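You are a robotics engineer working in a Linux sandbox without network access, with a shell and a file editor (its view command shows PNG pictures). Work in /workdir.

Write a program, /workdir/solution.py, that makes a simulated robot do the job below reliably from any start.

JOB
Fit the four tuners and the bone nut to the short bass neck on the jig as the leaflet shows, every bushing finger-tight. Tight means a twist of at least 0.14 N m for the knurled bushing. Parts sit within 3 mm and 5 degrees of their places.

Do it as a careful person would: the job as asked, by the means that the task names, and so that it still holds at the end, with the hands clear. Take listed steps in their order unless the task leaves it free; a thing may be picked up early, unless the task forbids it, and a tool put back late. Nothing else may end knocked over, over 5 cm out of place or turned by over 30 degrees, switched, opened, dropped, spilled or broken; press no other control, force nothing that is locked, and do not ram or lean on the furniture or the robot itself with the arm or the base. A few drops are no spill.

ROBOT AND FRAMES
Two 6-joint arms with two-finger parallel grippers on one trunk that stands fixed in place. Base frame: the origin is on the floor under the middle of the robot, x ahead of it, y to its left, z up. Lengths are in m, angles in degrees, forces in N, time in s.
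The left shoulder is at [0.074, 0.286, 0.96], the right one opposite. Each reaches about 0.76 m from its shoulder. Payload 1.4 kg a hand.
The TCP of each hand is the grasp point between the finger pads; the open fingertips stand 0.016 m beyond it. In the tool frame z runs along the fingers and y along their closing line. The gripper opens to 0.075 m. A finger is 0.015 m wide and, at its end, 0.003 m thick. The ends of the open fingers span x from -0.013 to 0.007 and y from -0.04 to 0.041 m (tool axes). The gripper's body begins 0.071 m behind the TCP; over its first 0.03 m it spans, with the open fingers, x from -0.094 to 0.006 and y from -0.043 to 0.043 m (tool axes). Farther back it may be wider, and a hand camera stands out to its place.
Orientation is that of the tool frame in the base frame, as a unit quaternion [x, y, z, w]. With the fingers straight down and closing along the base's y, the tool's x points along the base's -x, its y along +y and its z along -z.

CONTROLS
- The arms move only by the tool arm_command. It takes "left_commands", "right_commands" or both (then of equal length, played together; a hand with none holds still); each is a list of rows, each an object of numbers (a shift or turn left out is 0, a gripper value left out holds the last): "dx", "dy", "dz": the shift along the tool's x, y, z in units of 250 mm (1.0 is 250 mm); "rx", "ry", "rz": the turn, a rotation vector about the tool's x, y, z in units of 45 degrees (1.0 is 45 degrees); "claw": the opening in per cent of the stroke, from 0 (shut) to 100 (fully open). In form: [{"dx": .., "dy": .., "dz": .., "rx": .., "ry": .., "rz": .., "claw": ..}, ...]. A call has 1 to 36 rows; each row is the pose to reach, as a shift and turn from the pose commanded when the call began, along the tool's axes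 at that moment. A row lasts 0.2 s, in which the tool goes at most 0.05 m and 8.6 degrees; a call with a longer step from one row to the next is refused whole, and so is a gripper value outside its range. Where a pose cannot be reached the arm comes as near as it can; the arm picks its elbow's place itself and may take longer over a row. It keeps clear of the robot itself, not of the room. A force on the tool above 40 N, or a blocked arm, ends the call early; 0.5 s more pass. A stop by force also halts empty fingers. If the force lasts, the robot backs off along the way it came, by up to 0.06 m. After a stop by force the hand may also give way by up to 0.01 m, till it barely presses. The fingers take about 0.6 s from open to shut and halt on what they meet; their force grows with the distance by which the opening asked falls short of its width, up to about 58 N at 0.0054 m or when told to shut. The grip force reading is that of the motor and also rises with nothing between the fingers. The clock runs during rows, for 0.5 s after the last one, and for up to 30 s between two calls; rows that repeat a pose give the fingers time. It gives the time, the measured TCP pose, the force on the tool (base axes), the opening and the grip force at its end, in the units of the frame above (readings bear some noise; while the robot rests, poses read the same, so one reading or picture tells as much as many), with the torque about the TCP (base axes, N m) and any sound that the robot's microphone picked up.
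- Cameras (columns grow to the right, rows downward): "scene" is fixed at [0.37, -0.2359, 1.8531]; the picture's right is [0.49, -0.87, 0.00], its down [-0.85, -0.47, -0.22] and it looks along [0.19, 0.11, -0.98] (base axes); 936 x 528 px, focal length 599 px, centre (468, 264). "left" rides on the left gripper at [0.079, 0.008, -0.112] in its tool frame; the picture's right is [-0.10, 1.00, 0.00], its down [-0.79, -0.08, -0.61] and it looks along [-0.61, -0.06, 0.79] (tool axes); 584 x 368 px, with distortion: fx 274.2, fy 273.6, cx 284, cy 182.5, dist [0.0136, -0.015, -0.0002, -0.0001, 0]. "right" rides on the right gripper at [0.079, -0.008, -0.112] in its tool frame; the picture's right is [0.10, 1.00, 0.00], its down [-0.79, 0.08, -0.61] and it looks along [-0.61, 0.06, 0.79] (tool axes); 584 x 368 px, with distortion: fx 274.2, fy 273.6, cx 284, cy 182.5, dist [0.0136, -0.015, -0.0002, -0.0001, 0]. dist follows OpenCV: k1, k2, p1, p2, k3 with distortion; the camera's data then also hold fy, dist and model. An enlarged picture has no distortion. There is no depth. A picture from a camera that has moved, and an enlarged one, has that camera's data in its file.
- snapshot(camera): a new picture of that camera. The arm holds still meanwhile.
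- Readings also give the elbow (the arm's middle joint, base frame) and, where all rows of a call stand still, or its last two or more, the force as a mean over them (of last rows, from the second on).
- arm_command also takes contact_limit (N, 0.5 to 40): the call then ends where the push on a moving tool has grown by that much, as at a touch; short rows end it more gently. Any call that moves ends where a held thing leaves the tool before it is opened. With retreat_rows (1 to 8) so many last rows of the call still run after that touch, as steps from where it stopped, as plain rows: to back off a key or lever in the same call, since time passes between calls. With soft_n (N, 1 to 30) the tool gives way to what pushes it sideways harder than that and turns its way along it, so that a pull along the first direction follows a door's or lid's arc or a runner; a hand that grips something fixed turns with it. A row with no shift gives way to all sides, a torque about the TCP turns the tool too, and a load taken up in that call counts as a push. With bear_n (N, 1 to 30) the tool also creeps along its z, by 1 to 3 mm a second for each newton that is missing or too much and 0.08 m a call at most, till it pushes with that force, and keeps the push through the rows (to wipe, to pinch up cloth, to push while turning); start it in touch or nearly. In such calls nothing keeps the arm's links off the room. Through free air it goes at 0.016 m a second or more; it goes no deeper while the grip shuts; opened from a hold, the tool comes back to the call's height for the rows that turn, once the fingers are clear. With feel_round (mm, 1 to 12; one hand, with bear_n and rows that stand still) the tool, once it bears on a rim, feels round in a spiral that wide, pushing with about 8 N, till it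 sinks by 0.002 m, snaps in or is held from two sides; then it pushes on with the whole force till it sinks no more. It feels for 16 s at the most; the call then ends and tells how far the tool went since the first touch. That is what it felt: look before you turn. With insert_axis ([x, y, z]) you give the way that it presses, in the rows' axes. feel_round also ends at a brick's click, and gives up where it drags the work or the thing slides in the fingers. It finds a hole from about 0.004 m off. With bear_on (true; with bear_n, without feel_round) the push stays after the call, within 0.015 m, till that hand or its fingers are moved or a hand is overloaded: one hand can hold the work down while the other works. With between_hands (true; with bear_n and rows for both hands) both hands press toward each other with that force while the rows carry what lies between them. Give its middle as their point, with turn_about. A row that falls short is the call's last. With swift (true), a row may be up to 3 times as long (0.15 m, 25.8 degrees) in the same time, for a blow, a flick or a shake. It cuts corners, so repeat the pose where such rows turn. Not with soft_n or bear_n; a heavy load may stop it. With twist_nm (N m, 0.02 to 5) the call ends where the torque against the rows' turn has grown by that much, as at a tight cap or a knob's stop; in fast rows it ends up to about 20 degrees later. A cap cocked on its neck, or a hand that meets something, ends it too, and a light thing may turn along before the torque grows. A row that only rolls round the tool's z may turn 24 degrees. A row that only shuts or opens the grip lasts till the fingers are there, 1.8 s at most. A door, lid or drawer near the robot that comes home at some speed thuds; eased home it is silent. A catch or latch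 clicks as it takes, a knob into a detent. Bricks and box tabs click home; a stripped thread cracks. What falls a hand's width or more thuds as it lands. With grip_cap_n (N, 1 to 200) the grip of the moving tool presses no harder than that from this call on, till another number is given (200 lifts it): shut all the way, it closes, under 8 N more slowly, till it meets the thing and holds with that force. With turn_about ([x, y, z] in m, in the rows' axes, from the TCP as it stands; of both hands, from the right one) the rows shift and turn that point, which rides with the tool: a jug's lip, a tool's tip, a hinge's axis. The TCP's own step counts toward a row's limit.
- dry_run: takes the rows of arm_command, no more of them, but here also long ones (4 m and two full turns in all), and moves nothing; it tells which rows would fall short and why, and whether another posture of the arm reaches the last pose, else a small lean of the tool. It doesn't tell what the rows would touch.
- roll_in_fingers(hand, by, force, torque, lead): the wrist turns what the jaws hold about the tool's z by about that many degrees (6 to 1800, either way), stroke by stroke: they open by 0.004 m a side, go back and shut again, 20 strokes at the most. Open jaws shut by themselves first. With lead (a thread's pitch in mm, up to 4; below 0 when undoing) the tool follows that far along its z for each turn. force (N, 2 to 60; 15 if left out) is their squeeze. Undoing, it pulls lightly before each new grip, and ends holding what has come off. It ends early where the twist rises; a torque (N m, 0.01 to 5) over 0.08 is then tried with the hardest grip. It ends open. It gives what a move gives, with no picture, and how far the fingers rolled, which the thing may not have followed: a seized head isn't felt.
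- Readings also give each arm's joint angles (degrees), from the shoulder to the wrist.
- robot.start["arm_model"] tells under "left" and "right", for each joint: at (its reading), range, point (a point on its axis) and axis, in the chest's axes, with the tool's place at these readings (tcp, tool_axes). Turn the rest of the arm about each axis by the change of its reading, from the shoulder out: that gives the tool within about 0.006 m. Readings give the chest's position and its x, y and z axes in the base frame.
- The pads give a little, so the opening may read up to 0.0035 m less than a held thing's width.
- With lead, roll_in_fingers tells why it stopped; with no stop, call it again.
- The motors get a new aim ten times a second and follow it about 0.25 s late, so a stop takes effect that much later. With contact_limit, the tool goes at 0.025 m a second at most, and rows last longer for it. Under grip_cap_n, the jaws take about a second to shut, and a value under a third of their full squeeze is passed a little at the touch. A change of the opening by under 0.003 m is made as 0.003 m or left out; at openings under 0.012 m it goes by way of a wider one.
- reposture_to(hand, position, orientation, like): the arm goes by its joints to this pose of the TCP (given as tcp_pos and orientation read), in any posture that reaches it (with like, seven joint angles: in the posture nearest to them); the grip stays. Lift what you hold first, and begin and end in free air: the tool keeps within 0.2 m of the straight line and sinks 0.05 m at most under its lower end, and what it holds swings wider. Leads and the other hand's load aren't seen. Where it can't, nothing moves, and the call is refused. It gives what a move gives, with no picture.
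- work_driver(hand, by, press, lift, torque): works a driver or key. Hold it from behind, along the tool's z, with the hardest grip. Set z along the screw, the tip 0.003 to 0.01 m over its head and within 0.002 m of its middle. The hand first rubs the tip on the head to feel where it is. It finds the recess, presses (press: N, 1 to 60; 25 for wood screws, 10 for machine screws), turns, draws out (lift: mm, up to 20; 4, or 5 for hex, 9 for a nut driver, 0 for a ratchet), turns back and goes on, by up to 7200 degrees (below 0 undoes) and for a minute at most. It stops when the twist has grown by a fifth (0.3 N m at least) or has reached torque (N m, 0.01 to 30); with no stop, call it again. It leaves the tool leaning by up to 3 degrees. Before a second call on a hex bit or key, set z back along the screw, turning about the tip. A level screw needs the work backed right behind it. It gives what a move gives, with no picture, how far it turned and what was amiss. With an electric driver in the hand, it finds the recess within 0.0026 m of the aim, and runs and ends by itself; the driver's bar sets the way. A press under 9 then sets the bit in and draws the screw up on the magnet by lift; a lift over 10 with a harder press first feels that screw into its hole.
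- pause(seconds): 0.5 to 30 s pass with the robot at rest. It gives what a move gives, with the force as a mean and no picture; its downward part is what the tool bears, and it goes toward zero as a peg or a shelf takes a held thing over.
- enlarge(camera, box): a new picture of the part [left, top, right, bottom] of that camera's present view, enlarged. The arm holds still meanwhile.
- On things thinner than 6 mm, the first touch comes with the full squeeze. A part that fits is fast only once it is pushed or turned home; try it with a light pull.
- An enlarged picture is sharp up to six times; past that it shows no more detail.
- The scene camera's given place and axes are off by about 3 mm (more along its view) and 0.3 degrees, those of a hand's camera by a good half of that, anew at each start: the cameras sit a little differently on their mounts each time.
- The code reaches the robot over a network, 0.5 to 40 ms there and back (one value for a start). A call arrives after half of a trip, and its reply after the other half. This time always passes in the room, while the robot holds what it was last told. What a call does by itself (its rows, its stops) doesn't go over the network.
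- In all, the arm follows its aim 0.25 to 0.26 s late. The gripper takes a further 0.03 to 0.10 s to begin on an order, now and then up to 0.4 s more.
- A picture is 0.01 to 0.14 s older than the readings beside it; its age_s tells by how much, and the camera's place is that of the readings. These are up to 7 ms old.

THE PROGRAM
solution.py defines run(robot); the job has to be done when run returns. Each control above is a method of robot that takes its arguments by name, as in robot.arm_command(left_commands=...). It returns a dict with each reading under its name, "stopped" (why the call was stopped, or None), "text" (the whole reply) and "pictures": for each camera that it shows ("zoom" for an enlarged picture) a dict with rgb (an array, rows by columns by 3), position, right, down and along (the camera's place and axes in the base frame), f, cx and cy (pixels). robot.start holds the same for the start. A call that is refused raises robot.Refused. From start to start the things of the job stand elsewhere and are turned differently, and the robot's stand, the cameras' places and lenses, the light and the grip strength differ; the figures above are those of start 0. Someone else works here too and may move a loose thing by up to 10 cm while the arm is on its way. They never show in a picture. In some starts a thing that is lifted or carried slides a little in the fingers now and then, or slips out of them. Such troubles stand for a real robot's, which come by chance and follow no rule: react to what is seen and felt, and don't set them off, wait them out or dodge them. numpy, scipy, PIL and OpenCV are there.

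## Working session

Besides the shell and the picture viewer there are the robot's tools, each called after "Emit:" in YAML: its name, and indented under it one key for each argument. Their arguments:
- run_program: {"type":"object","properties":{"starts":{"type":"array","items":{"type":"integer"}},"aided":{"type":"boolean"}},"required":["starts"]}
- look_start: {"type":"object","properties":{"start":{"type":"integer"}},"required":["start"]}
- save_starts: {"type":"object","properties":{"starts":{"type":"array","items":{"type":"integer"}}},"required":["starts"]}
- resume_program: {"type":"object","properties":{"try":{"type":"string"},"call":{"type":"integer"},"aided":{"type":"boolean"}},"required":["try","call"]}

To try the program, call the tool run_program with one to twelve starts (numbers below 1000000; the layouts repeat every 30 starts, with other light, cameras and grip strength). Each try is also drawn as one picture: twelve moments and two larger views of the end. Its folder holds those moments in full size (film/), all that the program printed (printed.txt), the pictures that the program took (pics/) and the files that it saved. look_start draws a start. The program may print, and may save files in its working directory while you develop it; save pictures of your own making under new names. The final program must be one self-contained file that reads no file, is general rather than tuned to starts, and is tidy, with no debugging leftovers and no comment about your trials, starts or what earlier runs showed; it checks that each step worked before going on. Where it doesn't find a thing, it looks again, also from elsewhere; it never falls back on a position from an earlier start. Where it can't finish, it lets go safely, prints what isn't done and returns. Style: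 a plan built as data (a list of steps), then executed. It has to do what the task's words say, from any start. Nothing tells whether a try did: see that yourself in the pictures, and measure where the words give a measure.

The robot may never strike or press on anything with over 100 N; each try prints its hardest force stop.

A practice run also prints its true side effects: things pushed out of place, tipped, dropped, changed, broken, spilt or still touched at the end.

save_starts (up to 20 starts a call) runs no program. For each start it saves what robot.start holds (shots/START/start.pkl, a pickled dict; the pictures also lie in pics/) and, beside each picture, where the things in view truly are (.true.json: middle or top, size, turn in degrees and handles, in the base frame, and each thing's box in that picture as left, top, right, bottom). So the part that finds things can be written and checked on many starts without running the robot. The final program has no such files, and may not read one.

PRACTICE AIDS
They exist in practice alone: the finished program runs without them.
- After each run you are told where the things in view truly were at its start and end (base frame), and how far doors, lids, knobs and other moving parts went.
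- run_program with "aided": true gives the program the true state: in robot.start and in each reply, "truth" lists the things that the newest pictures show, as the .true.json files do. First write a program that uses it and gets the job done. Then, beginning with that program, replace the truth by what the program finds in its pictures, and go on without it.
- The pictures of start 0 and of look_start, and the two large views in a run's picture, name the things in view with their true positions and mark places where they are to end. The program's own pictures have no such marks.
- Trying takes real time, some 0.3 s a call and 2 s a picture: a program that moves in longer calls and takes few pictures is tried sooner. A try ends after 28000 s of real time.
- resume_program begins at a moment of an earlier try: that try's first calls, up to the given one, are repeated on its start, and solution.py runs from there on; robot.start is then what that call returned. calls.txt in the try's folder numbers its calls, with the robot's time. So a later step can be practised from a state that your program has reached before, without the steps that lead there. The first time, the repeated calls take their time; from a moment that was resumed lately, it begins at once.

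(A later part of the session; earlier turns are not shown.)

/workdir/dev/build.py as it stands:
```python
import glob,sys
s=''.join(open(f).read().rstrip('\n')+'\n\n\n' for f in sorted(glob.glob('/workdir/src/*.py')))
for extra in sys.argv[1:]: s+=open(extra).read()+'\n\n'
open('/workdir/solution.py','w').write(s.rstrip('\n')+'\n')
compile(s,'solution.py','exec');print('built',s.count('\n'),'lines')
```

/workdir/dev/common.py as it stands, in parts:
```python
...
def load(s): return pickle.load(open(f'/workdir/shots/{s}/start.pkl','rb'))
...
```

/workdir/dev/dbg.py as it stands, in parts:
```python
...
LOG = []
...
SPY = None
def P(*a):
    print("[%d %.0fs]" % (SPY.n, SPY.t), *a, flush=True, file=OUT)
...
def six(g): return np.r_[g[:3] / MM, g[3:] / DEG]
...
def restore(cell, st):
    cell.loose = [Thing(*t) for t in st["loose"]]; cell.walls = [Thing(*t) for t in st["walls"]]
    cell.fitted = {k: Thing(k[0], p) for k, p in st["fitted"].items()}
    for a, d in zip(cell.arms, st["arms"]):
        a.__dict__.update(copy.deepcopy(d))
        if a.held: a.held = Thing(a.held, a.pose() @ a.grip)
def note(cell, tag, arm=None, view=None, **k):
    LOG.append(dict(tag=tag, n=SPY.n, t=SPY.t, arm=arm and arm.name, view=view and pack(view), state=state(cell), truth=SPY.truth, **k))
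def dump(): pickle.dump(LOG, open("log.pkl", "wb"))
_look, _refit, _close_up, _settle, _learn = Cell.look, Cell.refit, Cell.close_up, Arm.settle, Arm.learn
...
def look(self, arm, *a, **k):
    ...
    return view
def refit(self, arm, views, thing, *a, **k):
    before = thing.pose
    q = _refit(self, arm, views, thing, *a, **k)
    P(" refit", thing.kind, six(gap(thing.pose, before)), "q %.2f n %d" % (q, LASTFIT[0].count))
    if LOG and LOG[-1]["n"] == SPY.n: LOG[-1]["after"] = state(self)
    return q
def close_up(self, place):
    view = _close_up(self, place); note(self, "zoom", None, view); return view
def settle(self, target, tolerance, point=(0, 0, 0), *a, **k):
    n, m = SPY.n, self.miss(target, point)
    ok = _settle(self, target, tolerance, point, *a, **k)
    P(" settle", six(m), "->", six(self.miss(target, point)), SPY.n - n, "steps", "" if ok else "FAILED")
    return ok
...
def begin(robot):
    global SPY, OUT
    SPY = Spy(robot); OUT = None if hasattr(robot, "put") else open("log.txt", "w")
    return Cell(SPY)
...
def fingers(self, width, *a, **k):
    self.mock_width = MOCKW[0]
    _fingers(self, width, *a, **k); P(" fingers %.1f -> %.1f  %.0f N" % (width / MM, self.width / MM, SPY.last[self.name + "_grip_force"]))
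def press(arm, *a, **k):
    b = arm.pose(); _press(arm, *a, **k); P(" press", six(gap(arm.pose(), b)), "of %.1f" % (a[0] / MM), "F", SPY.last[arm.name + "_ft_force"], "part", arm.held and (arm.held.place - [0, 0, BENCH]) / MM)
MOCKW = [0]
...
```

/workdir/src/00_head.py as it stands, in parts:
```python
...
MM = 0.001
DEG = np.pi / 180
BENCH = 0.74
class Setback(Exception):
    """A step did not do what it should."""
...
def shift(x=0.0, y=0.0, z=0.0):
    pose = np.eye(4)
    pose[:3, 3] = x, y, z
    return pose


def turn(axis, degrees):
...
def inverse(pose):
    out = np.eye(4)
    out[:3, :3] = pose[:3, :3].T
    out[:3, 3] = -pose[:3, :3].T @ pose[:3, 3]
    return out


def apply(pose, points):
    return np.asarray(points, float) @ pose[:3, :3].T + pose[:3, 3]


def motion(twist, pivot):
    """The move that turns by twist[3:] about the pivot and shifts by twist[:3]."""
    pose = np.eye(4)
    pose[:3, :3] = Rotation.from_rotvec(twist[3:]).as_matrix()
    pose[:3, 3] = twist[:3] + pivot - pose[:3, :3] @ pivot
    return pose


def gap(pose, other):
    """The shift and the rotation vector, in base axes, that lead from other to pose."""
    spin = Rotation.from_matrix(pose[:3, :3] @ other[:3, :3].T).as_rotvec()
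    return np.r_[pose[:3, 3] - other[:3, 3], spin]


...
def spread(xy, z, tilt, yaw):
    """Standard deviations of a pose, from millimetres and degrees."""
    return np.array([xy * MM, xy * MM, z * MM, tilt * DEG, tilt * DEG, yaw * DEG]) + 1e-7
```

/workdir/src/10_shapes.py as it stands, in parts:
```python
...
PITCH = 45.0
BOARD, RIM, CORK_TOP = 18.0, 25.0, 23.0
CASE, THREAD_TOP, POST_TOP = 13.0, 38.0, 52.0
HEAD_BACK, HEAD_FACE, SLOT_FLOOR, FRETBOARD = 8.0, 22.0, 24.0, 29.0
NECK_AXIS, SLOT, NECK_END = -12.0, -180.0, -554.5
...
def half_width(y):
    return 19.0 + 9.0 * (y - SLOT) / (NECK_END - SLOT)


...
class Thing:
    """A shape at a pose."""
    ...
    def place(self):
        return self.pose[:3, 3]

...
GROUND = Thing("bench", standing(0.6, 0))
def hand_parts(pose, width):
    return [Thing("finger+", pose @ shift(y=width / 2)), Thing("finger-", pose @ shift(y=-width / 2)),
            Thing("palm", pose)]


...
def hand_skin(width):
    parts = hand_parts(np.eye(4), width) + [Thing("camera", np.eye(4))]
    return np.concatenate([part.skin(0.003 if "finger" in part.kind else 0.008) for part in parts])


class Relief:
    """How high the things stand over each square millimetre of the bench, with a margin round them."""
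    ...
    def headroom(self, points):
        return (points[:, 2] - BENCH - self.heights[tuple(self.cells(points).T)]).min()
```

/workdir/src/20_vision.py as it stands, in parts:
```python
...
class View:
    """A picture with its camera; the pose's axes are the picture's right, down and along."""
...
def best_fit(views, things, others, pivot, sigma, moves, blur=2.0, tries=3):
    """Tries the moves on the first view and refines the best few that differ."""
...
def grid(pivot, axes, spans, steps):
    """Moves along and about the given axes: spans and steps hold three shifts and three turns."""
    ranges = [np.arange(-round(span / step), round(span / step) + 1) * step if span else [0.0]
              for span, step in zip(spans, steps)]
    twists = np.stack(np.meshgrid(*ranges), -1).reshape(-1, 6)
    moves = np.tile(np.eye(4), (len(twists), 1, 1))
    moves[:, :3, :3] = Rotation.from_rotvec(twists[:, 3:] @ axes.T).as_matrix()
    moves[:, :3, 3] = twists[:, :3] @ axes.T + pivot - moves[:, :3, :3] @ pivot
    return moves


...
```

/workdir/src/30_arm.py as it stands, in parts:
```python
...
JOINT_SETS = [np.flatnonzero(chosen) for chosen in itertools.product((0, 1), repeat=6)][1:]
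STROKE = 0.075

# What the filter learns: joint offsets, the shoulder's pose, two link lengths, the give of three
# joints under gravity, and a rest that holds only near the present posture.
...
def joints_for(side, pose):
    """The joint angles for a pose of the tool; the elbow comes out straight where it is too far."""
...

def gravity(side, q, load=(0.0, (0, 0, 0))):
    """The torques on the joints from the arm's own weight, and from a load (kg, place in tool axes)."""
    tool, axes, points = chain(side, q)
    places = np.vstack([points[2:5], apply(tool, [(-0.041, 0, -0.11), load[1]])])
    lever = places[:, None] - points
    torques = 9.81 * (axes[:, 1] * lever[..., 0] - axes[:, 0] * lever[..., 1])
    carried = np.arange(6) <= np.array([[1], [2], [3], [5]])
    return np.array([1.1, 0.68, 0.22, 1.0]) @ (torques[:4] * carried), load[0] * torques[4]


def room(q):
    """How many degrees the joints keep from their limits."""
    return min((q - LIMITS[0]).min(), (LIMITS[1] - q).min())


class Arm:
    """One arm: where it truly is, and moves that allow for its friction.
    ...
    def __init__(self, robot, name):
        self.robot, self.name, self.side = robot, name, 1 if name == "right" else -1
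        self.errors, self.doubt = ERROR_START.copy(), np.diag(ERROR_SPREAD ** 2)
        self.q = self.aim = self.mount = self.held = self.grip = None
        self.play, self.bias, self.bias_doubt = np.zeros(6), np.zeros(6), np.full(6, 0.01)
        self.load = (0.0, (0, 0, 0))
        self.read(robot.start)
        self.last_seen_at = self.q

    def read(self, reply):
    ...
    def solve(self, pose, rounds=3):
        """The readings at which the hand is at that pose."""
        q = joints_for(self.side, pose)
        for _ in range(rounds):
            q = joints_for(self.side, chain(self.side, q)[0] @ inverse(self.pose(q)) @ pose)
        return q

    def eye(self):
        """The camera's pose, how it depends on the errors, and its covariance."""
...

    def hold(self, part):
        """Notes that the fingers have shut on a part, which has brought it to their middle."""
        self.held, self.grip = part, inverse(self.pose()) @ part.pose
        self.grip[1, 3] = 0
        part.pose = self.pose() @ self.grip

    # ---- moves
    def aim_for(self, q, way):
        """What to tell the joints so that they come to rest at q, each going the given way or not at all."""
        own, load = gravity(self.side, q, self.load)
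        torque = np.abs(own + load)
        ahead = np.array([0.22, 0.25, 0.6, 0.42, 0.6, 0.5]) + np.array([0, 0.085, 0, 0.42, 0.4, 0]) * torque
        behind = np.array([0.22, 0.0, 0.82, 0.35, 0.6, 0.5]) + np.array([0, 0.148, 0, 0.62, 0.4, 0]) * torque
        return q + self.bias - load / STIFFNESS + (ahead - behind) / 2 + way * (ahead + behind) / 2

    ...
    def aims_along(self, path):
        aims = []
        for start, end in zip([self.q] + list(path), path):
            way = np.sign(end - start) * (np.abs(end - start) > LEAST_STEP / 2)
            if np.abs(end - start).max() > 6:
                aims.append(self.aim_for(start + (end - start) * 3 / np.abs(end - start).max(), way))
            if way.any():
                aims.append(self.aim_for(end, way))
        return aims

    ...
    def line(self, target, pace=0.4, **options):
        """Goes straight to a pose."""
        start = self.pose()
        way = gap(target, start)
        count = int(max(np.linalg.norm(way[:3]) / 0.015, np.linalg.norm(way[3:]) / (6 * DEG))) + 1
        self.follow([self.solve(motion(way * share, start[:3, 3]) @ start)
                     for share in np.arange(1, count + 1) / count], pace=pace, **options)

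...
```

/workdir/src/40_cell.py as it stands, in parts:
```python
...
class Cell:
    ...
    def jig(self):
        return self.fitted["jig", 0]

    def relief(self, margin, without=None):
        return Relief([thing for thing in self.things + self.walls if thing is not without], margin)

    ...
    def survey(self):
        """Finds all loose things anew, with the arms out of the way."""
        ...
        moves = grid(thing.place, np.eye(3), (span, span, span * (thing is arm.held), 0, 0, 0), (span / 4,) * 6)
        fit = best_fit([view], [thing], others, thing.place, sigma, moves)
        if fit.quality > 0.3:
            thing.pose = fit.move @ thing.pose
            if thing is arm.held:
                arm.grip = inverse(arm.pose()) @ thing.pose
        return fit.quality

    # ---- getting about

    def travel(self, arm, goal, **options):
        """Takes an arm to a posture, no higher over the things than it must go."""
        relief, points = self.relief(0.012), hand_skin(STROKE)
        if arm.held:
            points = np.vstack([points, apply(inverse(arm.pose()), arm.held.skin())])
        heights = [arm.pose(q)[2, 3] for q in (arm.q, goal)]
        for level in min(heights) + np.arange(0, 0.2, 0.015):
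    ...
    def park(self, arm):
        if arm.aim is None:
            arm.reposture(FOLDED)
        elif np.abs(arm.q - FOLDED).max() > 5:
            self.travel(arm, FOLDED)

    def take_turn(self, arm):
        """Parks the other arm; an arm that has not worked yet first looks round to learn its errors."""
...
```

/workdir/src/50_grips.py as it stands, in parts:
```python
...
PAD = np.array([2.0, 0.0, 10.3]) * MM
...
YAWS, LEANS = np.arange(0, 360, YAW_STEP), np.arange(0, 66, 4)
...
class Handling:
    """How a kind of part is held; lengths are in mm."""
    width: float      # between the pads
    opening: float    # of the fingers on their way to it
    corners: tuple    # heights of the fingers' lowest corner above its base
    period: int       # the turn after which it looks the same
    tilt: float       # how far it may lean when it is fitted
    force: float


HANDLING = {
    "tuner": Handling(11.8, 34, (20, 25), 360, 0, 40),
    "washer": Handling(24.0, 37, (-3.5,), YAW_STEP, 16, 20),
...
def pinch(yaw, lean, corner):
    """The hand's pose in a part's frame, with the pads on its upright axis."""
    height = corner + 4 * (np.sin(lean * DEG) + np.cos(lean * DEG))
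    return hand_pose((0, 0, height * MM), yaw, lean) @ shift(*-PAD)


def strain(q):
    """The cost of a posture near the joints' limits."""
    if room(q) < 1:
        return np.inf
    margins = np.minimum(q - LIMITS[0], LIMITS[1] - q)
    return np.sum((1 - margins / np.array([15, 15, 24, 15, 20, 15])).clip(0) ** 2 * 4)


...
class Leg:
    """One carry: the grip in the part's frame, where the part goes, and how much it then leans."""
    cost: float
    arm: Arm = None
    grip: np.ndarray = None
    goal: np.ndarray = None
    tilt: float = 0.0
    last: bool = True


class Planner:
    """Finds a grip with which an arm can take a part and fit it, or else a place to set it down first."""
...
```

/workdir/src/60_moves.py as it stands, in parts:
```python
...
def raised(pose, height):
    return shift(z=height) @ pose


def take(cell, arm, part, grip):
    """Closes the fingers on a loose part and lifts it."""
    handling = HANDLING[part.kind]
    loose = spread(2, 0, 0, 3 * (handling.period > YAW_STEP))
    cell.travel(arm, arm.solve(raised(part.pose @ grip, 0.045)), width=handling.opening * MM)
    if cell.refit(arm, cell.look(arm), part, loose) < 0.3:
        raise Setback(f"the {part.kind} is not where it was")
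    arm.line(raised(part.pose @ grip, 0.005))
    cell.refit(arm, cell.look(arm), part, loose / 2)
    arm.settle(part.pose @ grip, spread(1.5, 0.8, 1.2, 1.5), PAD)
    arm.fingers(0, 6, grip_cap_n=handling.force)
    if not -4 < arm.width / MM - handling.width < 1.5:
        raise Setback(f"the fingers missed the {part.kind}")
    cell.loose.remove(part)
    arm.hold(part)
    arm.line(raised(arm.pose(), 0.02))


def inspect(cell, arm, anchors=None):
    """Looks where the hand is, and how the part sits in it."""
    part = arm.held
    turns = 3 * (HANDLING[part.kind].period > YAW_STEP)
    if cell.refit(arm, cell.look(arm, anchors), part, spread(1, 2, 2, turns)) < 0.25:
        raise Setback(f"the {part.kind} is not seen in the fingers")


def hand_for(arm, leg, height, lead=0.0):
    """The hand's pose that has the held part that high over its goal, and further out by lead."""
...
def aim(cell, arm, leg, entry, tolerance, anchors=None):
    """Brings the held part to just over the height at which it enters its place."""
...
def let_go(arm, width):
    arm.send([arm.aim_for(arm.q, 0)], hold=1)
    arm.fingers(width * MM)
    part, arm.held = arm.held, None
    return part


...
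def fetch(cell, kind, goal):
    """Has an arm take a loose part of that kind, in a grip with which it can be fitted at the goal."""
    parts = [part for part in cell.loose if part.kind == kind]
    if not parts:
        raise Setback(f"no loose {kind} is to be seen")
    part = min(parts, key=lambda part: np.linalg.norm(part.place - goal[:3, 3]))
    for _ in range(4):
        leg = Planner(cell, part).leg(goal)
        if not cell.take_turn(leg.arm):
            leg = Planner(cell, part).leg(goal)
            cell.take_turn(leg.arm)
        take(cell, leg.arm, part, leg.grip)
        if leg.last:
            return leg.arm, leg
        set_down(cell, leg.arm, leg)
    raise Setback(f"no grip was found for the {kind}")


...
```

View /tmp/a.png

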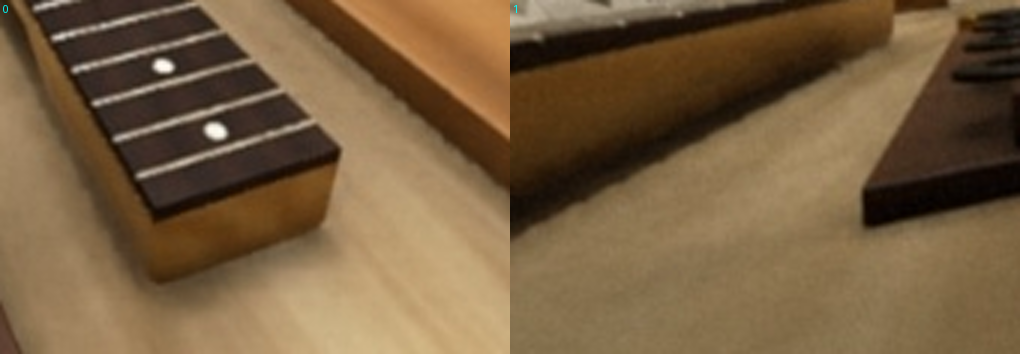

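```bash
cd /workdir && python - <<'E'
p='src/20_vision.py';s=open(p).read()
s=s.replace('''    twists = np.stack(np.meshgrid(*ranges), -1).reshape(-1, 6)
    moves = np.tile(np.eye(4), (len(twists), 1, 1))
    moves[:, :3, :3] = Rotation.from_rotvec(twists[:, 3:] @ axes.T).as_matrix()
    moves[:, :3, 3] = twists[:, :3] @ axes.T + pivot - moves[:, :3, :3] @ pivot
    return moves
''','''    twists = np.stack(np.meshgrid(*ranges), -1).reshape(-1, 2, 3) @ axes.T
    return motion(twists.reshape(-1, 6), pivot)


def scatter(pivot, sigma, count=600):
    """Moves of a likely size, the first of them none at all."""
    return motion(np.random.default_rng(0).normal(size=(count, 6)) * sigma * np.linspace(0, 2, count)[:, None] ** 0.5, pivot)
''')
open(p,'w').write(s)
p='src/00_head.py';s=open(p).read()
s=s.replace('''    """The move that turns by twist[3:] about the pivot and shifts by twist[:3]."""
    pose = np.eye(4)
    pose[:3, :3] = Rotation.from_rotvec(twist[3:]).as_matrix()
    pose[:3, 3] = twist[:3] + pivot - pose[:3, :3] @ pivot
''','''    """The move that turns by twist[3:] about the pivot and shifts by twist[:3]; one for each twist."""
    pose = np.tile(np.eye(4), twist.shape[:-1] + (1, 1))
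    pose[..., :3, :3] = Rotation.from_rotvec(twist[..., 3:]).as_matrix()
    pose[..., :3, 3] = twist[..., :3] + pivot - pose[..., :3, :3] @ pivot
''')
open(p,'w').write(s)
p='src/40_cell.py';s=open(p).read()
a=s.index("    def refit(");b=s.index("    # ---- getting about")
s=s[:a]+'''    def refit(self, arm, views, thing, sigma):
        """Corrects the pose of one thing and tells what share of its edges is seen."""
        others = [t for t in self.things if t is not thing] + hand_parts(arm.pose(), arm.width) + [GROUND]
        pivot = apply(arm.pose(), PAD) if thing is arm.held else thing.skin().mean(0)
        fit = best_fit(views, [thing], others, pivot, sigma, scatter(pivot, sigma))
        if fit.quality > 0.3:
            thing.pose = fit.move @ thing.pose
            if thing is arm.held:
                arm.grip = inverse(arm.pose()) @ thing.pose
        return fit.quality

'''+s[b:]
open(p,'w').write(s)
p='src/60_moves.py';s=open(p).read()
s=s.replace("cell.refit(arm, cell.look(arm), ","cell.refit(arm, [cell.look(arm)], ").replace("cell.refit(arm, cell.look(arm, anchors), ","cell.refit(arm, [cell.look(arm, anchors)], ")
s=s.replace("    arm.hold(part)\n","    arm.hold(part, handling.mass)\n").replace('''    part, arm.held = arm.held, None
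''','''    part, arm.held = arm.held, None
''').replace('''    arm.send([arm.aim_for(arm.q, 0)], hold=1)
    arm.fingers(width * MM)
''','''    arm.load = NO_LOAD
    arm.send([arm.aim_for(arm.q, 0)], hold=1)
    arm.fingers(width * MM)
''')
open(p,'w').write(s)
p='src/50_grips.py';s=open(p).read()
s=s.replace("    force: float\n","    force: float      # of the grip\n    mass: float = 0.0\n").replace("360, 0, 40)","360, 0, 40, 0.06)")
open(p,'w').write(s)
p='src/30_arm.py';s=open(p).read()
s=s.replace("STROKE = 0.075\n","STROKE = 0.075\nNO_LOAD = (0.0, (0, 0, 0))\n").replace("load=(0.0, (0, 0, 0))","load=NO_LOAD").replace("self.load = (0.0, (0, 0, 0))","self.load = NO_LOAD")
s=s.replace("def hold(self, part):","def hold(self, part, mass, middle=(0, 0, 0)):").replace('''        self.grip[1, 3] = 0
        part.pose = self.pose() @ self.grip
''','''        self.grip[1, 3] -= apply(self.grip, middle)[1]
        self.load = (mass, apply(self.grip, middle))
        part.pose = self.pose() @ self.grip
''')
open(p,'w').write(s)
E
cat > src/65_neck.py <<'E'
# ---------------------------------------------------------------- the neck

NECK_MASS, NECK_MIDDLE = 0.42, np.array([NECK_AXIS - 1, -297.0, 16.0]) * MM
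HEAD_MIDDLE = np.array([0.0, -1.5 * PITCH, HEAD_BACK]) * MM
OVER_TIPS, OVER_THREADS = ((top - CASE) * MM for top in (POST_TOP, THREAD_TOP))


def neck_pinch(y, cant, lean):
    """The hand's pose on the neck, in its frame, and the width between the pads (mm).

    The closing line is canted, so that the far pad bears on the fretboard's edge and the near
    pad under the round back; the hand leans along the neck.
    """
    c, s = np.cos(cant * DEG), np.sin(cant * DEG)
    width = half_width(y) * c + (FRETBOARD - SLOT_FLOOR) * s + np.hypot(half_width(y) * c, 22 * s)
    edge = shift((NECK_AXIS + half_width(y)) * MM, y * MM, FRETBOARD * MM) @ turn("y", -cant)
    depth = 6 + 0.4 * max(0, 20 - cant)
    return edge @ shift(-width / 2 * MM) @ pinch(np.copysign(90, lean), abs(lean), -depth), width


def neck_over(seat, height, roll=0.0, pitch=0.0):
    """The neck with its head that high over the seat, and rolled and pitched about the head."""
    return seat @ shift(*HEAD_MIDDLE) @ shift(z=height) @ turn("y", -roll) @ turn("x", pitch) @ shift(*-HEAD_MIDDLE)


def neck_leg(cell, neck, seat):
    """The best grip for the neck; where the arm falls short, the neck is carried rolled a little."""
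    around, own = cell.relief(0.003, neck), Relief([neck], 0.004)
    best = Leg(np.inf)
    for arm, y, cant, lean in itertools.product(cell.arms, range(-330, -265, 15), range(0, 29, 2), range(-45, 50, 10)):
        grip, width = neck_pinch(y, cant, lean)
        hand, skin = neck.pose @ grip, hand_skin(round(width + 10) * MM)
        cost = ((y - NECK_MIDDLE[1] / MM) / 30) ** 2 + (cant / 22) ** 2 + (lean / 50) ** 2
        if cost > best.cost or room(joints_for(arm.side, hand)) < -10:
            continue
        if around.headroom(apply(hand, skin)) < MM or own.headroom(apply(hand, skin[skin[:, 2] < -0.05])) < MM:
            continue
        cost += strain(arm.solve(hand, 1)) + strain(arm.solve(raised(hand, 0.07), 1))
        for roll in range(0, 15, 2):
            hands = [neck_over(seat, height, roll) @ grip for height in (OVER_TIPS + 0.01, OVER_THREADS * (roll > 2))]
            total = cost + (roll / 6) ** 2 + sum(strain(arm.solve(hand, 1)) for hand in hands) / 2
            if total < best.cost and around.headroom(apply(hands[1], skin)) > MM:
                best = Leg(total, arm, grip, seat, roll, width=width)
    if best.cost == np.inf:
        raise Setback("no arm can take the neck to the jig")
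    return best


def take_neck(cell, neck, leg):
    arm, inward = leg.arm, leg.grip[:3, 2] * [1, 0, 1]

    def short_of_grip(distance):
        return neck.pose @ shift(*(-distance * inward / np.linalg.norm(inward))) @ leg.grip

    cell.travel(arm, arm.solve(short_of_grip(0.05)), width=(leg.width + 12) * MM)
    if cell.refit(arm, [cell.look(arm)], neck, spread(1, 0, 0, 0.2)) < 0.3:
        raise Setback("the neck is not where it was")
    arm.line(short_of_grip(0.025))
    arm.settle(short_of_grip(0.025), spread(2, 3, 2, 2), PAD)
    arm.line(short_of_grip(0.003))
    cell.look(arm)
    arm.settle(short_of_grip(0), spread(1.5, 1, 1.5, 1.2), PAD)
    arm.fingers(0, 6, grip_cap_n=200)
    if abs(arm.width / MM - leg.width + 1.5) > 4:
        raise Setback("the fingers missed the neck")
    cell.loose.remove(neck)
    arm.hold(neck, NECK_MASS, NECK_MIDDLE)


def inspect_neck(cell, arm, sigma):
    views = [cell.look(arm), cell.close_up(apply(arm.held.pose, HEAD_MIDDLE))]
    if cell.refit(arm, views, arm.held, sigma) < 0.3:
        raise Setback("the neck is not seen in the fingers")


def fit_neck(cell, _):
    seat = cell.jig.pose @ shift(z=CORK_TOP * MM)
    neck = cell.loose_part("neck", seat)
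    leg = neck_leg(cell, neck, seat)
    if not cell.take_turn(leg.arm):
        leg = neck_leg(cell, neck, seat)
        cell.take_turn(leg.arm)
    arm, lying = leg.arm, neck.pose
    take_neck(cell, neck, leg)

    def hand(pose):
        return pose @ inverse(arm.grip)

    arm.line(hand(raised(lying, 0.025)))
    inspect_neck(cell, arm, spread(2, 3, 3, 1))
    arm.line(hand(raised(lying, CORK_TOP * MM + OVER_TIPS + 0.02)))
    inspect_neck(cell, arm, spread(1, 1, 1.5, 0.5))
    arm.line(hand(neck_over(seat, OVER_TIPS + 0.02, leg.tilt)))
    for height in (0.012, 0.008, 0.008):
        inspect_neck(cell, arm, spread(1, 1, 1, 0.3))
        target = hand(neck_over(seat, OVER_TIPS + height, leg.tilt, 1.5))
        arm.line(target)
        arm.settle(target, spread(1.0, 3, 1.2, 0.5), apply(arm.grip, HEAD_MIDDLE))
    inspect_neck(cell, arm, spread(1, 1, 1, 0.3))
    arm.line(hand(neck_over(seat, OVER_THREADS, leg.tilt, 1.5)), pace=0.15)
    inspect_neck(cell, arm, spread(1, 1, 1.5, 0.5))
    if leg.tilt <= 2:
        arm.line(hand(neck_over(seat, 0)), pace=0.15)
        inspect_neck(cell, arm, spread(1, 1, 1.5, 0.5))
    let_go(arm, leg.width + 14)
    neck.pose, cell.fitted["neck", 0] = seat, neck
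    inward = (seat @ leg.grip)[:3, 2] * [1, 0, 1]
    arm.line(shift(*(-0.05 * inward / np.linalg.norm(inward))) @ arm.pose())
    cell.refit(arm, [cell.look(arm)], neck, spread(1, 3, 1, 0.5))
E
python - <<'E'
p='/workdir/src/50_grips.py';s=open(p).read()
s=s.replace("    last: bool = True\n","    last: bool = True\n    width: float = 0.0\n")
open(p,'w').write(s)
p='/workdir/src/60_moves.py';s=open(p).read()
a=s.index("    parts = [part for part in cell.loose");b=s.index("    for _ in range(4):\n        leg = Planner")
s=s[:a]+"    part = cell.loose_part(kind, goal)\n"+s[b:]
open(p,'w').write(s)
p='/workdir/src/40_cell.py';s=open(p).read()
s=s.replace('''    def relief(self''','''    def loose_part(self, kind, goal):
        parts = [part for part in self.loose if part.kind == kind]
        if not parts:
            raise Setback(f"no loose {kind} is to be seen")
        return min(parts, key=lambda part: np.linalg.norm(part.place - goal[:3, 3]))

    def relief(self''')
open(p,'w').write(s)
p='/workdir/dev/dbg.py';s=open(p).read()
s=s.replace('''def dump(): pickle.dump(LOG, open("log.pkl", "wb"))''','''SENDS = []
def dump(): pickle.dump(LOG, open("log.pkl", "wb")); pickle.dump(SENDS, open("sends.pkl", "wb"))
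_send = Arm.send
def send(self, aims, width=None, hold=2, pace=1.0, **k):
    import sys
    d = dict(n=SPY.n + 1, side=self.side, q0=self.q.copy(), aim0=self.aim.copy(), aims=np.array(aims), load=self.load, held=self.held and self.held.kind, by=[sys._getframe(i).f_code.co_name for i in (1, 2, 3)], bias=self.bias.copy(), pace=pace, hold=hold)
    _send(self, aims, width, hold, pace, **k)
    SENDS.append(dict(d, q1=self.q.copy(), width=self.width, force=SPY.last[self.name + "_ft_force"], moment=SPY.last[self.name + "_moment"]))
Arm.send = send
def resume(robot, table):
    """table: [(run, call)]; picks the entry whose joint readings match the start."""
    cell = begin(robot)
    if hasattr(robot, "put"): return None
    for run, n in table:
        import glob
        e = [e for e in pickle.load(open(glob.glob("/workdir/runs/%s*/log.pkl" % run)[0], "rb")) if e["n"] == n][-1]
        if all(np.abs(d["q"] - a.q).max() < 0.12 for d, a in zip(e["state"]["arms"], cell.arms)):
            restore(cell, e.get("after", e["state"])); SPY.n = n
            cell.scene = View(robot.snapshot(camera="scene")["pictures"]["scene"]); SPY.n += 1
            P("resumed", run, n); return cell
    raise RuntimeError("no state to resume")''')
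s+='''
_neck_leg = neck_leg
def neck_leg(cell, neck, seat):
    t0 = time.process_time(); l = _neck_leg(cell, neck, seat); g = l.grip; MOCKW[0] = l.width * MM
    P("LEG neck", l.arm.name, "y %.0f cant %.0f lean %.0f roll %d width %.1f cost %.1f cpu %.1f" % (apply(g, PAD)[1] / MM, np.arctan2(g[0, 2], -g[2, 2]) / DEG, np.arcsin(g[1, 2]) / DEG, l.tilt, l.width, l.cost, time.process_time() - t0))
    return l
_inspect_neck = inspect_neck
def inspect_neck(cell, arm, sigma):
    _inspect_neck(cell, arm, sigma)
    seat = cell.jig.pose @ shift(z=CORK_TOP * MM) @ shift(*HEAD_MIDDLE)
    P("  head", six(gap(arm.held.pose @ shift(*HEAD_MIDDLE), seat)), "w %.1f" % (arm.width / MM), "F", SPY.last[arm.name + "_ft_force"], "lag", arm.aim - arm.q)
'''
open(p,'w').write(s)
E
cat > dev/e3.py <<'E'
def run(robot):
    cell = resume(robot, [("012_start1", 173), ("012_start0", 231)])
    try:
        if cell is None:
            cell = begin(robot); cell.survey(); cell.take_turn(cell.arms[0])
            cell.loose = [t for t in cell.loose if t.kind != "tuner"]
            for i in range(4): cell.fitted["tuner", i] = Thing("tuner", cell.jig.pose @ shift(0, -.045 * i, .018))
        fit_neck(cell, 0)
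        for arm in cell.arms: cell.park(arm)
        note(cell, "step"); P("END")
    except Exception:
        traceback.print_exc()
    dump()
E
python dev/build.py dev/dbg.py dev/e3.py && python dev/mock.py 0 1 2 3 4 6 9 11 12 18 2>&1| grep -E 'LEG|mock|Err|File|Setb|FAILED' | cut -c1-200
```

```text
built 1515 lines
[5 14s] LEG neck right y -285 cant 26 lean 35 roll 4 width 43.2 cost 2.7 cpu 4.2
[9 29s] LEG neck right y -285 cant 26 lean 35 roll 4 width 43.2 cost 2.7 cpu 4.2
mock 0 sim 62 s, cpu 9 s
[5 13s] LEG neck left y -300 cant 20 lean -25 roll 2 width 44.2 cost 1.2 cpu 2.9
mock 1 sim 47 s, cpu 3 s
[5 14s] LEG neck left y -300 cant 20 lean -35 roll 2 width 44.2 cost 1.5 cpu 3.2
mock 2 sim 48 s, cpu 4 s
[5 13s] LEG neck left y -300 cant 14 lean -15 roll 0 width 44.3 cost 0.5 cpu 1.3
mock 3 sim 48 s, cpu 2 s
[5 13s] LEG neck left y -300 cant 20 lean -25 roll 2 width 44.2 cost 1.2 cpu 1.7
mock 4 sim 45 s, cpu 2 s
[5 14s] LEG neck left y -285 cant 26 lean -35 roll 6 width 43.2 cost 3.3 cpu 4.2
mock 6 sim 44 s, cpu 5 s
[5 14s] LEG neck right y -315 cant 24 lean 35 roll 10 width 44.6 cost 5.5 cpu 4.3
[9 29s] LEG neck right y -315 cant 24 lean 35 roll 10 width 44.6 cost 5.5 cpu 4.3
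mock 9 sim 62 s, cpu 9 s
[5 14s] LEG neck left y -270 cant 26 lean -35 roll 8 width 42.5 cost 5.0 cpu 4.5
mock 11 sim 45 s, cpu 5 s
[5 13s] LEG neck left y -285 cant 26 lean -25 roll 6 width 43.2 cost 3.1 cpu 4.4
mock 12 sim 45 s, cpu 5 s
[5 14s] LEG neck left y -285 cant 26 lean -35 roll 10 width 43.2 cost 5.7 cpu 4.3
mock 18 sim 48 s, cpu 5 s
```

Emit:
resume_program:
  try: "012_start1"
  call: 173

```text
start 1: the program ran to its end; ended at 301 s after 60 calls; force stops 0; side effects: none; picture: runs/013_start1/film.png
truly, at the start (base frame, m): short bass neck middle [0.529, 0.241, 0.754], turned -92.0 degrees; bone nut middle [0.488, -0.161, 0.745], turned 88.0 degrees; bass tuner middle [0.425, 0.506, 0.766], turned 176.0 degrees; washer middle [0.435, 0.116, 0.756], turned -90.0 degrees; bass tuner middle [0.426, 0.393, 0.766], turned -111.0 degrees; washer middle [0.436, 0.068, 0.756], turned -90.0 degrees; bass tuner middle [0.42, 0.318, 0.766], turned -69.0 degrees; washer middle [0.436, 0.02, 0.756], turned -90.0 degrees; bass tuner middle [0.416, 0.21, 0.766], turned 90.0 degrees; washer middle [0.436, -0.028, 0.756], turned -90.0 degrees; knurled bushing middle [0.407, -0.254, 0.744], turned 35.0 degrees; knurled bushing middle [0.504, -0.098, 0.744], turned -122.0 degrees; knurled bushing middle [0.375, -0.091, 0.744], turned 75.0 degrees; knurled bushing middle [0.642, -0.244, 0.744], turned 43.0 degrees; washer rest middle [0.436, 0.016, 0.747], turned -90.0 degrees; valve middle [0.518, -0.445, 0.793], turned -90.0 degrees
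truly, at the end (base frame, m): short bass neck middle [0.643, 0.151, 0.779], turned -90.0 degrees; bone nut middle [0.488, -0.161, 0.745], turned 88.0 degrees; bass tuner middle [0.68, 0.28, 0.784], turned -89.0 degrees; washer middle [0.435, 0.116, 0.756], turned -90.0 degrees; bass tuner middle [0.68, 0.415, 0.784], turned -89.0 degrees; washer middle [0.436, 0.068, 0.756], turned -90.0 degrees; bass tuner middle [0.68, 0.37, 0.784], turned -89.0 degrees; washer middle [0.436, 0.02, 0.756], turned -90.0 degrees; bass tuner middle [0.68, 0.325, 0.784], turned -90.0 degrees; washer middle [0.436, -0.028, 0.756], turned -90.0 degrees; knurled bushing middle [0.407, -0.254, 0.744], turned 35.0 degrees; knurled bushing middle [0.504, -0.098, 0.744], turned -122.0 degrees; knurled bushing middle [0.375, -0.091, 0.744], turned 75.0 degrees; knurled bushing middle [0.642, -0.244, 0.744], turned 43.0 degrees
-> 44.7  52 N
[29 267s] look l [ 0.4  0.1  0.2  0.  -0.1 -0. ] q 0.69 n 242 cpu 0.4
[30 267s]  refit neck [-3.2  0.3 -3.5 -0.4  0.4 -0.1] q 0.85 n 919
[30 267s]   head [-107.1   89.3    2.7   -0.5   -0.7   -2.1] w 44.7 F [0.9, -0.3, -5.5] lag [ 0.  -2.4 -1.  -0.8 -0.4 -0.3]
[32 270s] look l [-0.1  0.3 -0.7  0.   0.   0. ] q 0.55 n 248 cpu 0.3
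[33 270s]  refit neck [-0.4  0.7  0.1 -0.  -0.2  0.1] q 0.85 n 937
[33 270s]   head [-107.2   91.7   60.4    0.1   -0.5   -1.8] w 44.7 F [0.8, -0.5, -4.7] lag [ 0.1 -2.7 -1.7 -1.4  0.1 -0.2]
[35 274s] look l [ 1.3 -0.1  0.3 -0.1  0.  -0. ] q 0.51 n 324 cpu 0.3
[36 274s]  refit neck [ 0.1 -0.3  1.5  0.3 -0.2 -0. ] q 0.82 n 947
[36 274s]   head [ 3.3  2.4 63.2  0.2 -2.7  0.1] w 44.7 F [-4.8, 1.9, -3.7] lag [ 0.4 -0.1 -1.6 -1.8  0.4  0.2]
[39 278s]  settle [-2.7 -0.9 -2.6  0.3  0.7 -0.1] -> [ 0.7 -0.8  0.5  0.8 -0.  -0.4] 2 steps 
[40 278s] look l [ 0.   0.   0.3 -0.   0.  -0. ] q 0.49 n 350 cpu 0.3
[41 278s]  refit neck [ 0.3 -1.6 -0.5  0.  -0.3 -0.1] q 0.81 n 938
[41 278s]   head [-0.4 -0.7 50.1  0.7 -2.2  0.3] w 44.7 F [1.9, -0.1, -4.6] lag [ 0.1 -1.9 -1.2 -2.6 -0.9 -0. ]
[43 281s]  settle [-1.1  0.7  0.5  0.2  0.1  0.1] -> [-0.3 -0.4 -0.  -0.   0.2 -0.2] 1 steps 
[44 281s] look l [ 0.4  0.1  0.3 -0.  -0.   0. ] q 0.49 n 353 cpu 0.3
[45 281s]  refit neck [-0.3  0.9 -0.5 -0.1 -0.   0.1] q 0.81 n 944
[45 281s]   head [ 0.4  1.4 46.9  1.4 -2.2  0.3] w 44.7 F [-0.8, 0.0, -4.5] lag [ 0.1 -1.8 -1.3 -2.5  0.4  0.2]
[47 284s]  settle [-0.3 -1.3 -0.   0.1  0.2 -0.2] -> [-0.4 -0.6  0.9  0.3  0.1 -0.1] 1 steps 
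[48 284s] look l [ 0.3 -0.   0.1 -0.  -0.   0. ] q 0.52 n 351 cpu 0.3
[49 284s]  refit neck [ 0.  -0.1 -0.  -0.  -0.1  0. ] q 0.82 n 942
[49 284s]   head [ 0.7  0.4 46.2  1.2 -2.2  0.2] w 44.7 F [-3.6, 1.0, -3.8] lag [ 0.1 -2.  -1.1 -2.6 -0.9 -0.4]
[51 287s] look l [-0.1 -0.1  0.1 -0.   0.   0. ] q 0.50 n 346 cpu 0.3
[52 287s]  refit neck [-0.   0.5 -0.8 -0.1 -0.1  0. ] q 0.78 n 940
[52 287s]   head [ 2.9 -0.2 26.9  1.  -2.9  0.2] w 44.7 F [0.3, -0.9, -1.6] lag [ 0.1  0.1 -0.5 -2.7  0.5 -0.5]
[54 290s] look l [-0.8 -0.1  0.6  0.  -0.1  0. ] q 0.52 n 352 cpu 0.3
[55 290s]  refit neck [ 0.4 -0.7  2.   0.3  0.2 -0.1] q 0.79 n 816
[55 290s]   head [ 0.5 -0.3  5.9  0.5 -0.3  0.3] w 44.7 F [-6.7, 1.8, -3.4] lag [-0.1 -0.2 -1.2 -1.6 -1.2 -0.1]
[57 293s]  fingers 58.2 -> 57.7  0 N
[59 295s] look l [ 0.1  0.4 -0.3  0.1 -0.   0.1] q 0.58 n 637 cpu 0.3
[59 295s]  refit neck [ 0.4 -0.4 -2.4 -0.5  0.1 -0.1] q 0.67 n 229
[60 301s] END
```

```bash
cd /workdir && sed -i 's/hasattr(robot, "put")/os.getcwd().startswith("\/tmp\/mock")/' dev/dbg.py && sed -i 's/if np.abs(end - start).max() > 6:/if np.abs(end - start).max() > 12:/' src/30_arm.py && cat > src/70_rings.py <<'E'
# ---------------------------------------------------------------- washers and bushings

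FACE, TIPS, THREADS = CORK_TOP + HEAD_FACE, BOARD + POST_TOP, BOARD + THREAD_TOP


def on_post(cell, index, height):
    return cell.jig.pose @ shift(0, -PITCH * MM * index, height * MM)


def thread_on(cell, kind, index, height):
    """Takes a ring and lowers it over a post, down to that height."""
    arm, leg = fetch(cell, kind, on_post(cell, index, height))
    anchors = list(cell.fitted.values())
    for _ in range(3):
        aim(cell, arm, leg, (TIPS - height) * MM, spread(1.0, 2, 2, 3), anchors)
        arm.line(hand_for(arm, leg, 0.002), pace=0.15)
        press(arm, arm.held.place[2] - leg.goal[2, 3], 0.002)
        inspect(cell, arm, anchors)
        if arm.held.place[2] < BENCH + (TIPS - 7) * MM:
            return arm, leg
        arm.line(raised(arm.pose(), 0.008))
    raise Setback(f"the {kind} does not go over its post")


def fit_washer(cell, index):
    arm, leg = thread_on(cell, "washer", index, FACE + 5)
    washer = let_go(arm, 34)
    washer.pose, cell.fitted["washer", index] = on_post(cell, index, FACE), washer
    arm.line(raised(arm.pose(), 0.035))
    cell.refit(arm, [cell.look(arm)], washer, spread(0.3, 2, 1, 0))


def sweep(cell, arm, bushing):
    """The lean at which the hand can swing furthest round a post, and the headings that it passes."""
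    planner = Planner(cell, bushing)
    costs, best = np.roll(planner.costs(arm, bushing.pose), len(YAWS) // 2, 0), (0, [])
    for (lean, _), column in zip(planner.grips, costs.T):
        for free, run in itertools.groupby(zip(YAWS - 180, column), lambda entry: entry[1] < 3.5):
            yaws = [yaw for yaw, _ in run]
            if free and len(yaws) > len(best[1]):
                best = lean, yaws[::-1]
    return best
E
cat > dev/e4.py <<'E'
def run(robot):
    cell = resume(robot, [("012_start1", 173), ("012_start0", 231)])
    try:
        if cell is None:
            cell = begin(robot); cell.survey(); cell.take_turn(cell.arms[0])
            cell.loose = [t for t in cell.loose if t.kind != "tuner"]
            for i in range(4): cell.fitted["tuner", i] = Thing("tuner", cell.jig.pose @ shift(0, -.045 * i, .018))
        fit_neck(cell, 0); note(cell, "step")
        for i in range(4):
            P("STEP washer", i); note(cell, "step"); fit_washer(cell, i)
        P("STEP bushing", 0); note(cell, "step")
        arm, leg = thread_on(cell, "bushing", 0, THREADS - 3)
        b = let_go(arm, 32); b.pose = on_post(cell, 0, THREADS); cell.fitted["bushing", 0] = b
        arm.line(raised(arm.pose(), 0.025))
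        cell.refit(arm, [cell.look(arm)], b, spread(0.3, 4, 1, 0))
        P("sweep", sweep(cell, arm, b))
        note(cell, "step"); P("END")
    except Exception:
        traceback.print_exc()
    dump()
E
python dev/build.py dev/dbg.py dev/e4.py && python dev/mock.py 0 1 9 2>&1| grep -E 'LEG|mock|Err|File|Setb|FAILED|sweep' | sed 's/np.int64//g' | cut -c1-200
```

```text
built 1566 lines
[5 14s] LEG neck right y -285 cant 26 lean 35 roll 4 width 43.2 cost 2.7 cpu 4.7
[9 29s] LEG neck right y -285 cant 26 lean 35 roll 4 width 43.2 cost 2.7 cpu 4.6
[25 56s] LEG washer left 487,-120 y-66 l52 -> 704,171 y-42 l52 tilt 0.0 last cost 1.0 cpu 1.0
[38 86s] LEG washer left 489,-168 y-66 l48 -> 703,123 y-18 l48 tilt 0.0 last cost 1.4 cpu 0.9
[50 107s] LEG washer left 491,-216 y-66 l52 -> 702,79 y-24 l52 tilt 0.0 last cost 1.4 cpu 1.1
[63 130s] LEG washer right 494,-277 y78 l56 -> 702,28 y30 l56 tilt 8.0 last cost 2.5 cpu 1.1
[76 161s] LEG bushing right 515,-402 y78 l0 -> 444,-8 y78 l0 tilt 0 stage cost 4.4 cpu 1.6
[87 181s] LEG bushing left 435,-12 y0 l48 -> 702,166 y-0 l48 tilt 0.0 last cost 1.4 cpu 1.1
[100 211s] sweep (np.float64(64.0), [(36), (30), (24), (18), (12), (6), (0), (-6), (-12), (-18), (-24), (-30), (-36), (-42), (-48), (-54), (-60)])
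mock 0 sim 211 s, cpu 19 s
[5 13s] LEG neck left y -300 cant 20 lean -25 roll 2 width 44.2 cost 1.2 cpu 3.2
[21 40s] LEG washer left 434,120 y-72 l36 -> 657,416 y-12 l36 tilt 0.0 last cost 1.1 cpu 1.1
[33 60s] LEG washer left 435,72 y-72 l32 -> 658,370 y0 l32 tilt 0.0 last cost 1.0 cpu 1.2
[45 82s] LEG washer left 435,24 y-72 l32 -> 658,326 y-12 l32 tilt 0.0 last cost 1.0 cpu 1.3
[57 103s] LEG washer left 434,-25 y-66 l32 -> 658,281 y-18 l32 tilt 0.0 last cost 1.0 cpu 1.2
[69 125s] LEG bushing left 500,-98 y-0 l36 -> 657,415 y0 l36 tilt 0.0 last cost 1.1 cpu 1.1
[82 149s] sweep (np.float64(56.0), [(66), (60), (54), (48), (42), (36), (30), (24), (18), (12), (6), (0), (-6), (-12), (-18), (-24), (-30), (-36), (-42), (-48)])
mock 1 sim 149 s, cpu 11 s
[5 14s] LEG neck right y -315 cant 24 lean 35 roll 10 width 44.6 cost 5.5 cpu 4.9
[9 29s] LEG neck right y -315 cant 24 lean 35 roll 10 width 44.6 cost 5.5 cpu 4.8
[25 55s] LEG washer left 481,-5 y-72 l44 -> 708,259 y-12 l44 tilt 0.0 last cost 1.3 cpu 1.1
[38 84s] LEG washer left 481,-53 y-72 l44 -> 708,214 y-6 l44 tilt 0.0 last cost 1.3 cpu 1.0
[50 105s] LEG washer left 481,-100 y-72 l48 -> 708,171 y-24 l48 tilt 0.0 last cost 1.4 cpu 1.0
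[62 126s] LEG washer left 481,-147 y-72 l52 -> 707,126 y-24 l52 tilt 0.0 last cost 1.4 cpu 0.9
[74 147s] LEG bushing left 424,-231 y-36 l44 -> 708,259 y-12 l44 tilt 0.0 last cost 1.3 cpu 0.9
[87 171s] sweep (np.float64(64.0), [(48), (42), (36), (30), (24), (18), (12), (6), (0), (-6), (-12), (-18), (-24), (-30), (-36), (-42), (-48), (-54)])
mock 9 sim 172 s, cpu 17 s
```

Emit:
resume_program:
  try: "012_start1"
  call: 173

```text
start 1: the program crashed; ended at 229 s after 0 calls; force stops 0; side effects: none; picture: runs/014_start1/film.png
truly, at the start (base frame, m): short bass neck middle [0.529, 0.241, 0.754], turned -92.0 degrees; bone nut middle [0.488, -0.161, 0.745], turned 88.0 degrees; bass tuner middle [0.425, 0.506, 0.766], turned 176.0 degrees; washer middle [0.435, 0.116, 0.756], turned -90.0 degrees; bass tuner middle [0.426, 0.393, 0.766], turned -111.0 degrees; washer middle [0.436, 0.068, 0.756], turned -90.0 degrees; bass tuner middle [0.42, 0.318, 0.766], turned -69.0 degrees; washer middle [0.436, 0.02, 0.756], turned -90.0 degrees; bass tuner middle [0.416, 0.21, 0.766], turned 90.0 degrees; washer middle [0.436, -0.028, 0.756], turned -90.0 degrees; knurled bushing middle [0.407, -0.254, 0.744], turned 35.0 degrees; knurled bushing middle [0.504, -0.098, 0.744], turned -122.0 degrees; knurled bushing middle [0.375, -0.091, 0.744], turned 75.0 degrees; knurled bushing middle [0.642, -0.244, 0.744], turned 43.0 degrees; washer rest middle [0.436, 0.016, 0.747], turned -90.0 degrees; valve middle [0.518, -0.445, 0.793], turned -90.0 degrees
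truly, at the end (base frame, m): short bass neck middle [0.529, 0.241, 0.754], turned -92.0 degrees; bone nut middle [0.488, -0.161, 0.745], turned 88.0 degrees; bass tuner middle [0.68, 0.28, 0.784], turned -89.0 degrees; washer middle [0.435, 0.116, 0.756], turned -90.0 degrees; bass tuner middle [0.68, 0.415, 0.784], turned -89.0 degrees; washer middle [0.436, 0.068, 0.756], turned -90.0 degrees; bass tuner middle [0.68, 0.37, 0.784], turned -90.0 degrees; washer middle [0.436, 0.02, 0.756], turned -90.0 degrees; bass tuner middle [0.68, 0.325, 0.784], turned -90.0 degrees; washer middle [0.436, -0.028, 0.756], turned -90.0 degrees; knurled bushing middle [0.407, -0.254, 0.744], turned 35.0 degrees; knurled bushing middle [0.504, -0.098, 0.744], turned -122.0 degrees; knurled bushing middle [0.375, -0.091, 0.744], turned 75.0 degrees; knurled bushing middle [0.642, -0.244, 0.744], turned 43.0 degrees
Traceback (most recent call last):
  File "solution.py", line 1546, in run
    cell = resume(robot, [("012_start1", 173), ("012_start0", 231)])
  File "solution.py", line 1478, in resume
    raise RuntimeError("no state to resume")
RuntimeError: no state to resume
```

Emit:
resume_program:
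  try: "012_start0"
  call: 231

```text
start 0: the program crashed; ended at 322 s after 0 calls; force stops 0; side effects: none; picture: runs/015_start0/film.png
truly, at the start (base frame, m): short bass neck middle [0.579, -0.139, 0.755], turned -90.0 degrees; bone nut middle [0.526, -0.572, 0.745], turned -102.0 degrees; bass tuner middle [0.454, 0.005, 0.766], turned 114.0 degrees; washer middle [0.49, -0.126, 0.756], turned -88.0 degrees; bass tuner middle [0.495, 0.109, 0.766], turned -177.0 degrees; washer middle [0.492, -0.174, 0.756], turned -88.0 degrees; bass tuner middle [0.509, 0.226, 0.766], turned 55.0 degrees; washer middle [0.494, -0.222, 0.756], turned -88.0 degrees; bass tuner middle [0.422, -0.12, 0.766], turned 171.0 degrees; washer middle [0.496, -0.27, 0.756], turned -88.0 degrees; knurled bushing middle [0.61, -0.56, 0.744], turned -7.0 degrees; knurled bushing middle [0.426, -0.438, 0.744], turned -102.0 degrees; knurled bushing middle [0.515, -0.404, 0.744], turned 174.0 degrees; knurled bushing middle [0.585, -0.491, 0.744], turned -39.0 degrees; washer rest middle [0.494, -0.226, 0.747], turned -88.0 degrees; valve middle [0.568, -0.695, 0.793], turned -90.0 degrees
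truly, at the end (base frame, m): short bass neck middle [0.579, -0.139, 0.755], turned -90.0 degrees; bone nut middle [0.526, -0.572, 0.745], turned -102.0 degrees; bass tuner middle [0.73, 0.075, 0.784], turned -90.0 degrees; washer middle [0.49, -0.126, 0.756], turned -88.0 degrees; bass tuner middle [0.73, 0.12, 0.784], turned -90.0 degrees; washer middle [0.492, -0.174, 0.756], turned -88.0 degrees; bass tuner middle [0.73, 0.165, 0.784], turned -90.0 degrees; washer middle [0.494, -0.222, 0.756], turned -88.0 degrees; bass tuner middle [0.73, 0.03, 0.784], turned -90.0 degrees; washer middle [0.496, -0.27, 0.756], turned -88.0 degrees; knurled bushing middle [0.61, -0.56, 0.744], turned -7.0 degrees; knurled bushing middle [0.426, -0.438, 0.744], turned -102.0 degrees; knurled bushing middle [0.515, -0.404, 0.744], turned 174.0 degrees; knurled bushing middle [0.585, -0.491, 0.744], turned -39.0 degrees
Traceback (most recent call last):
  File "solution.py", line 1546, in run
    cell = resume(robot, [("012_start1", 173), ("012_start0", 231)])
  File "solution.py", line 1478, in resume
    raise RuntimeError("no state to resume")
RuntimeError: no state to resume
```

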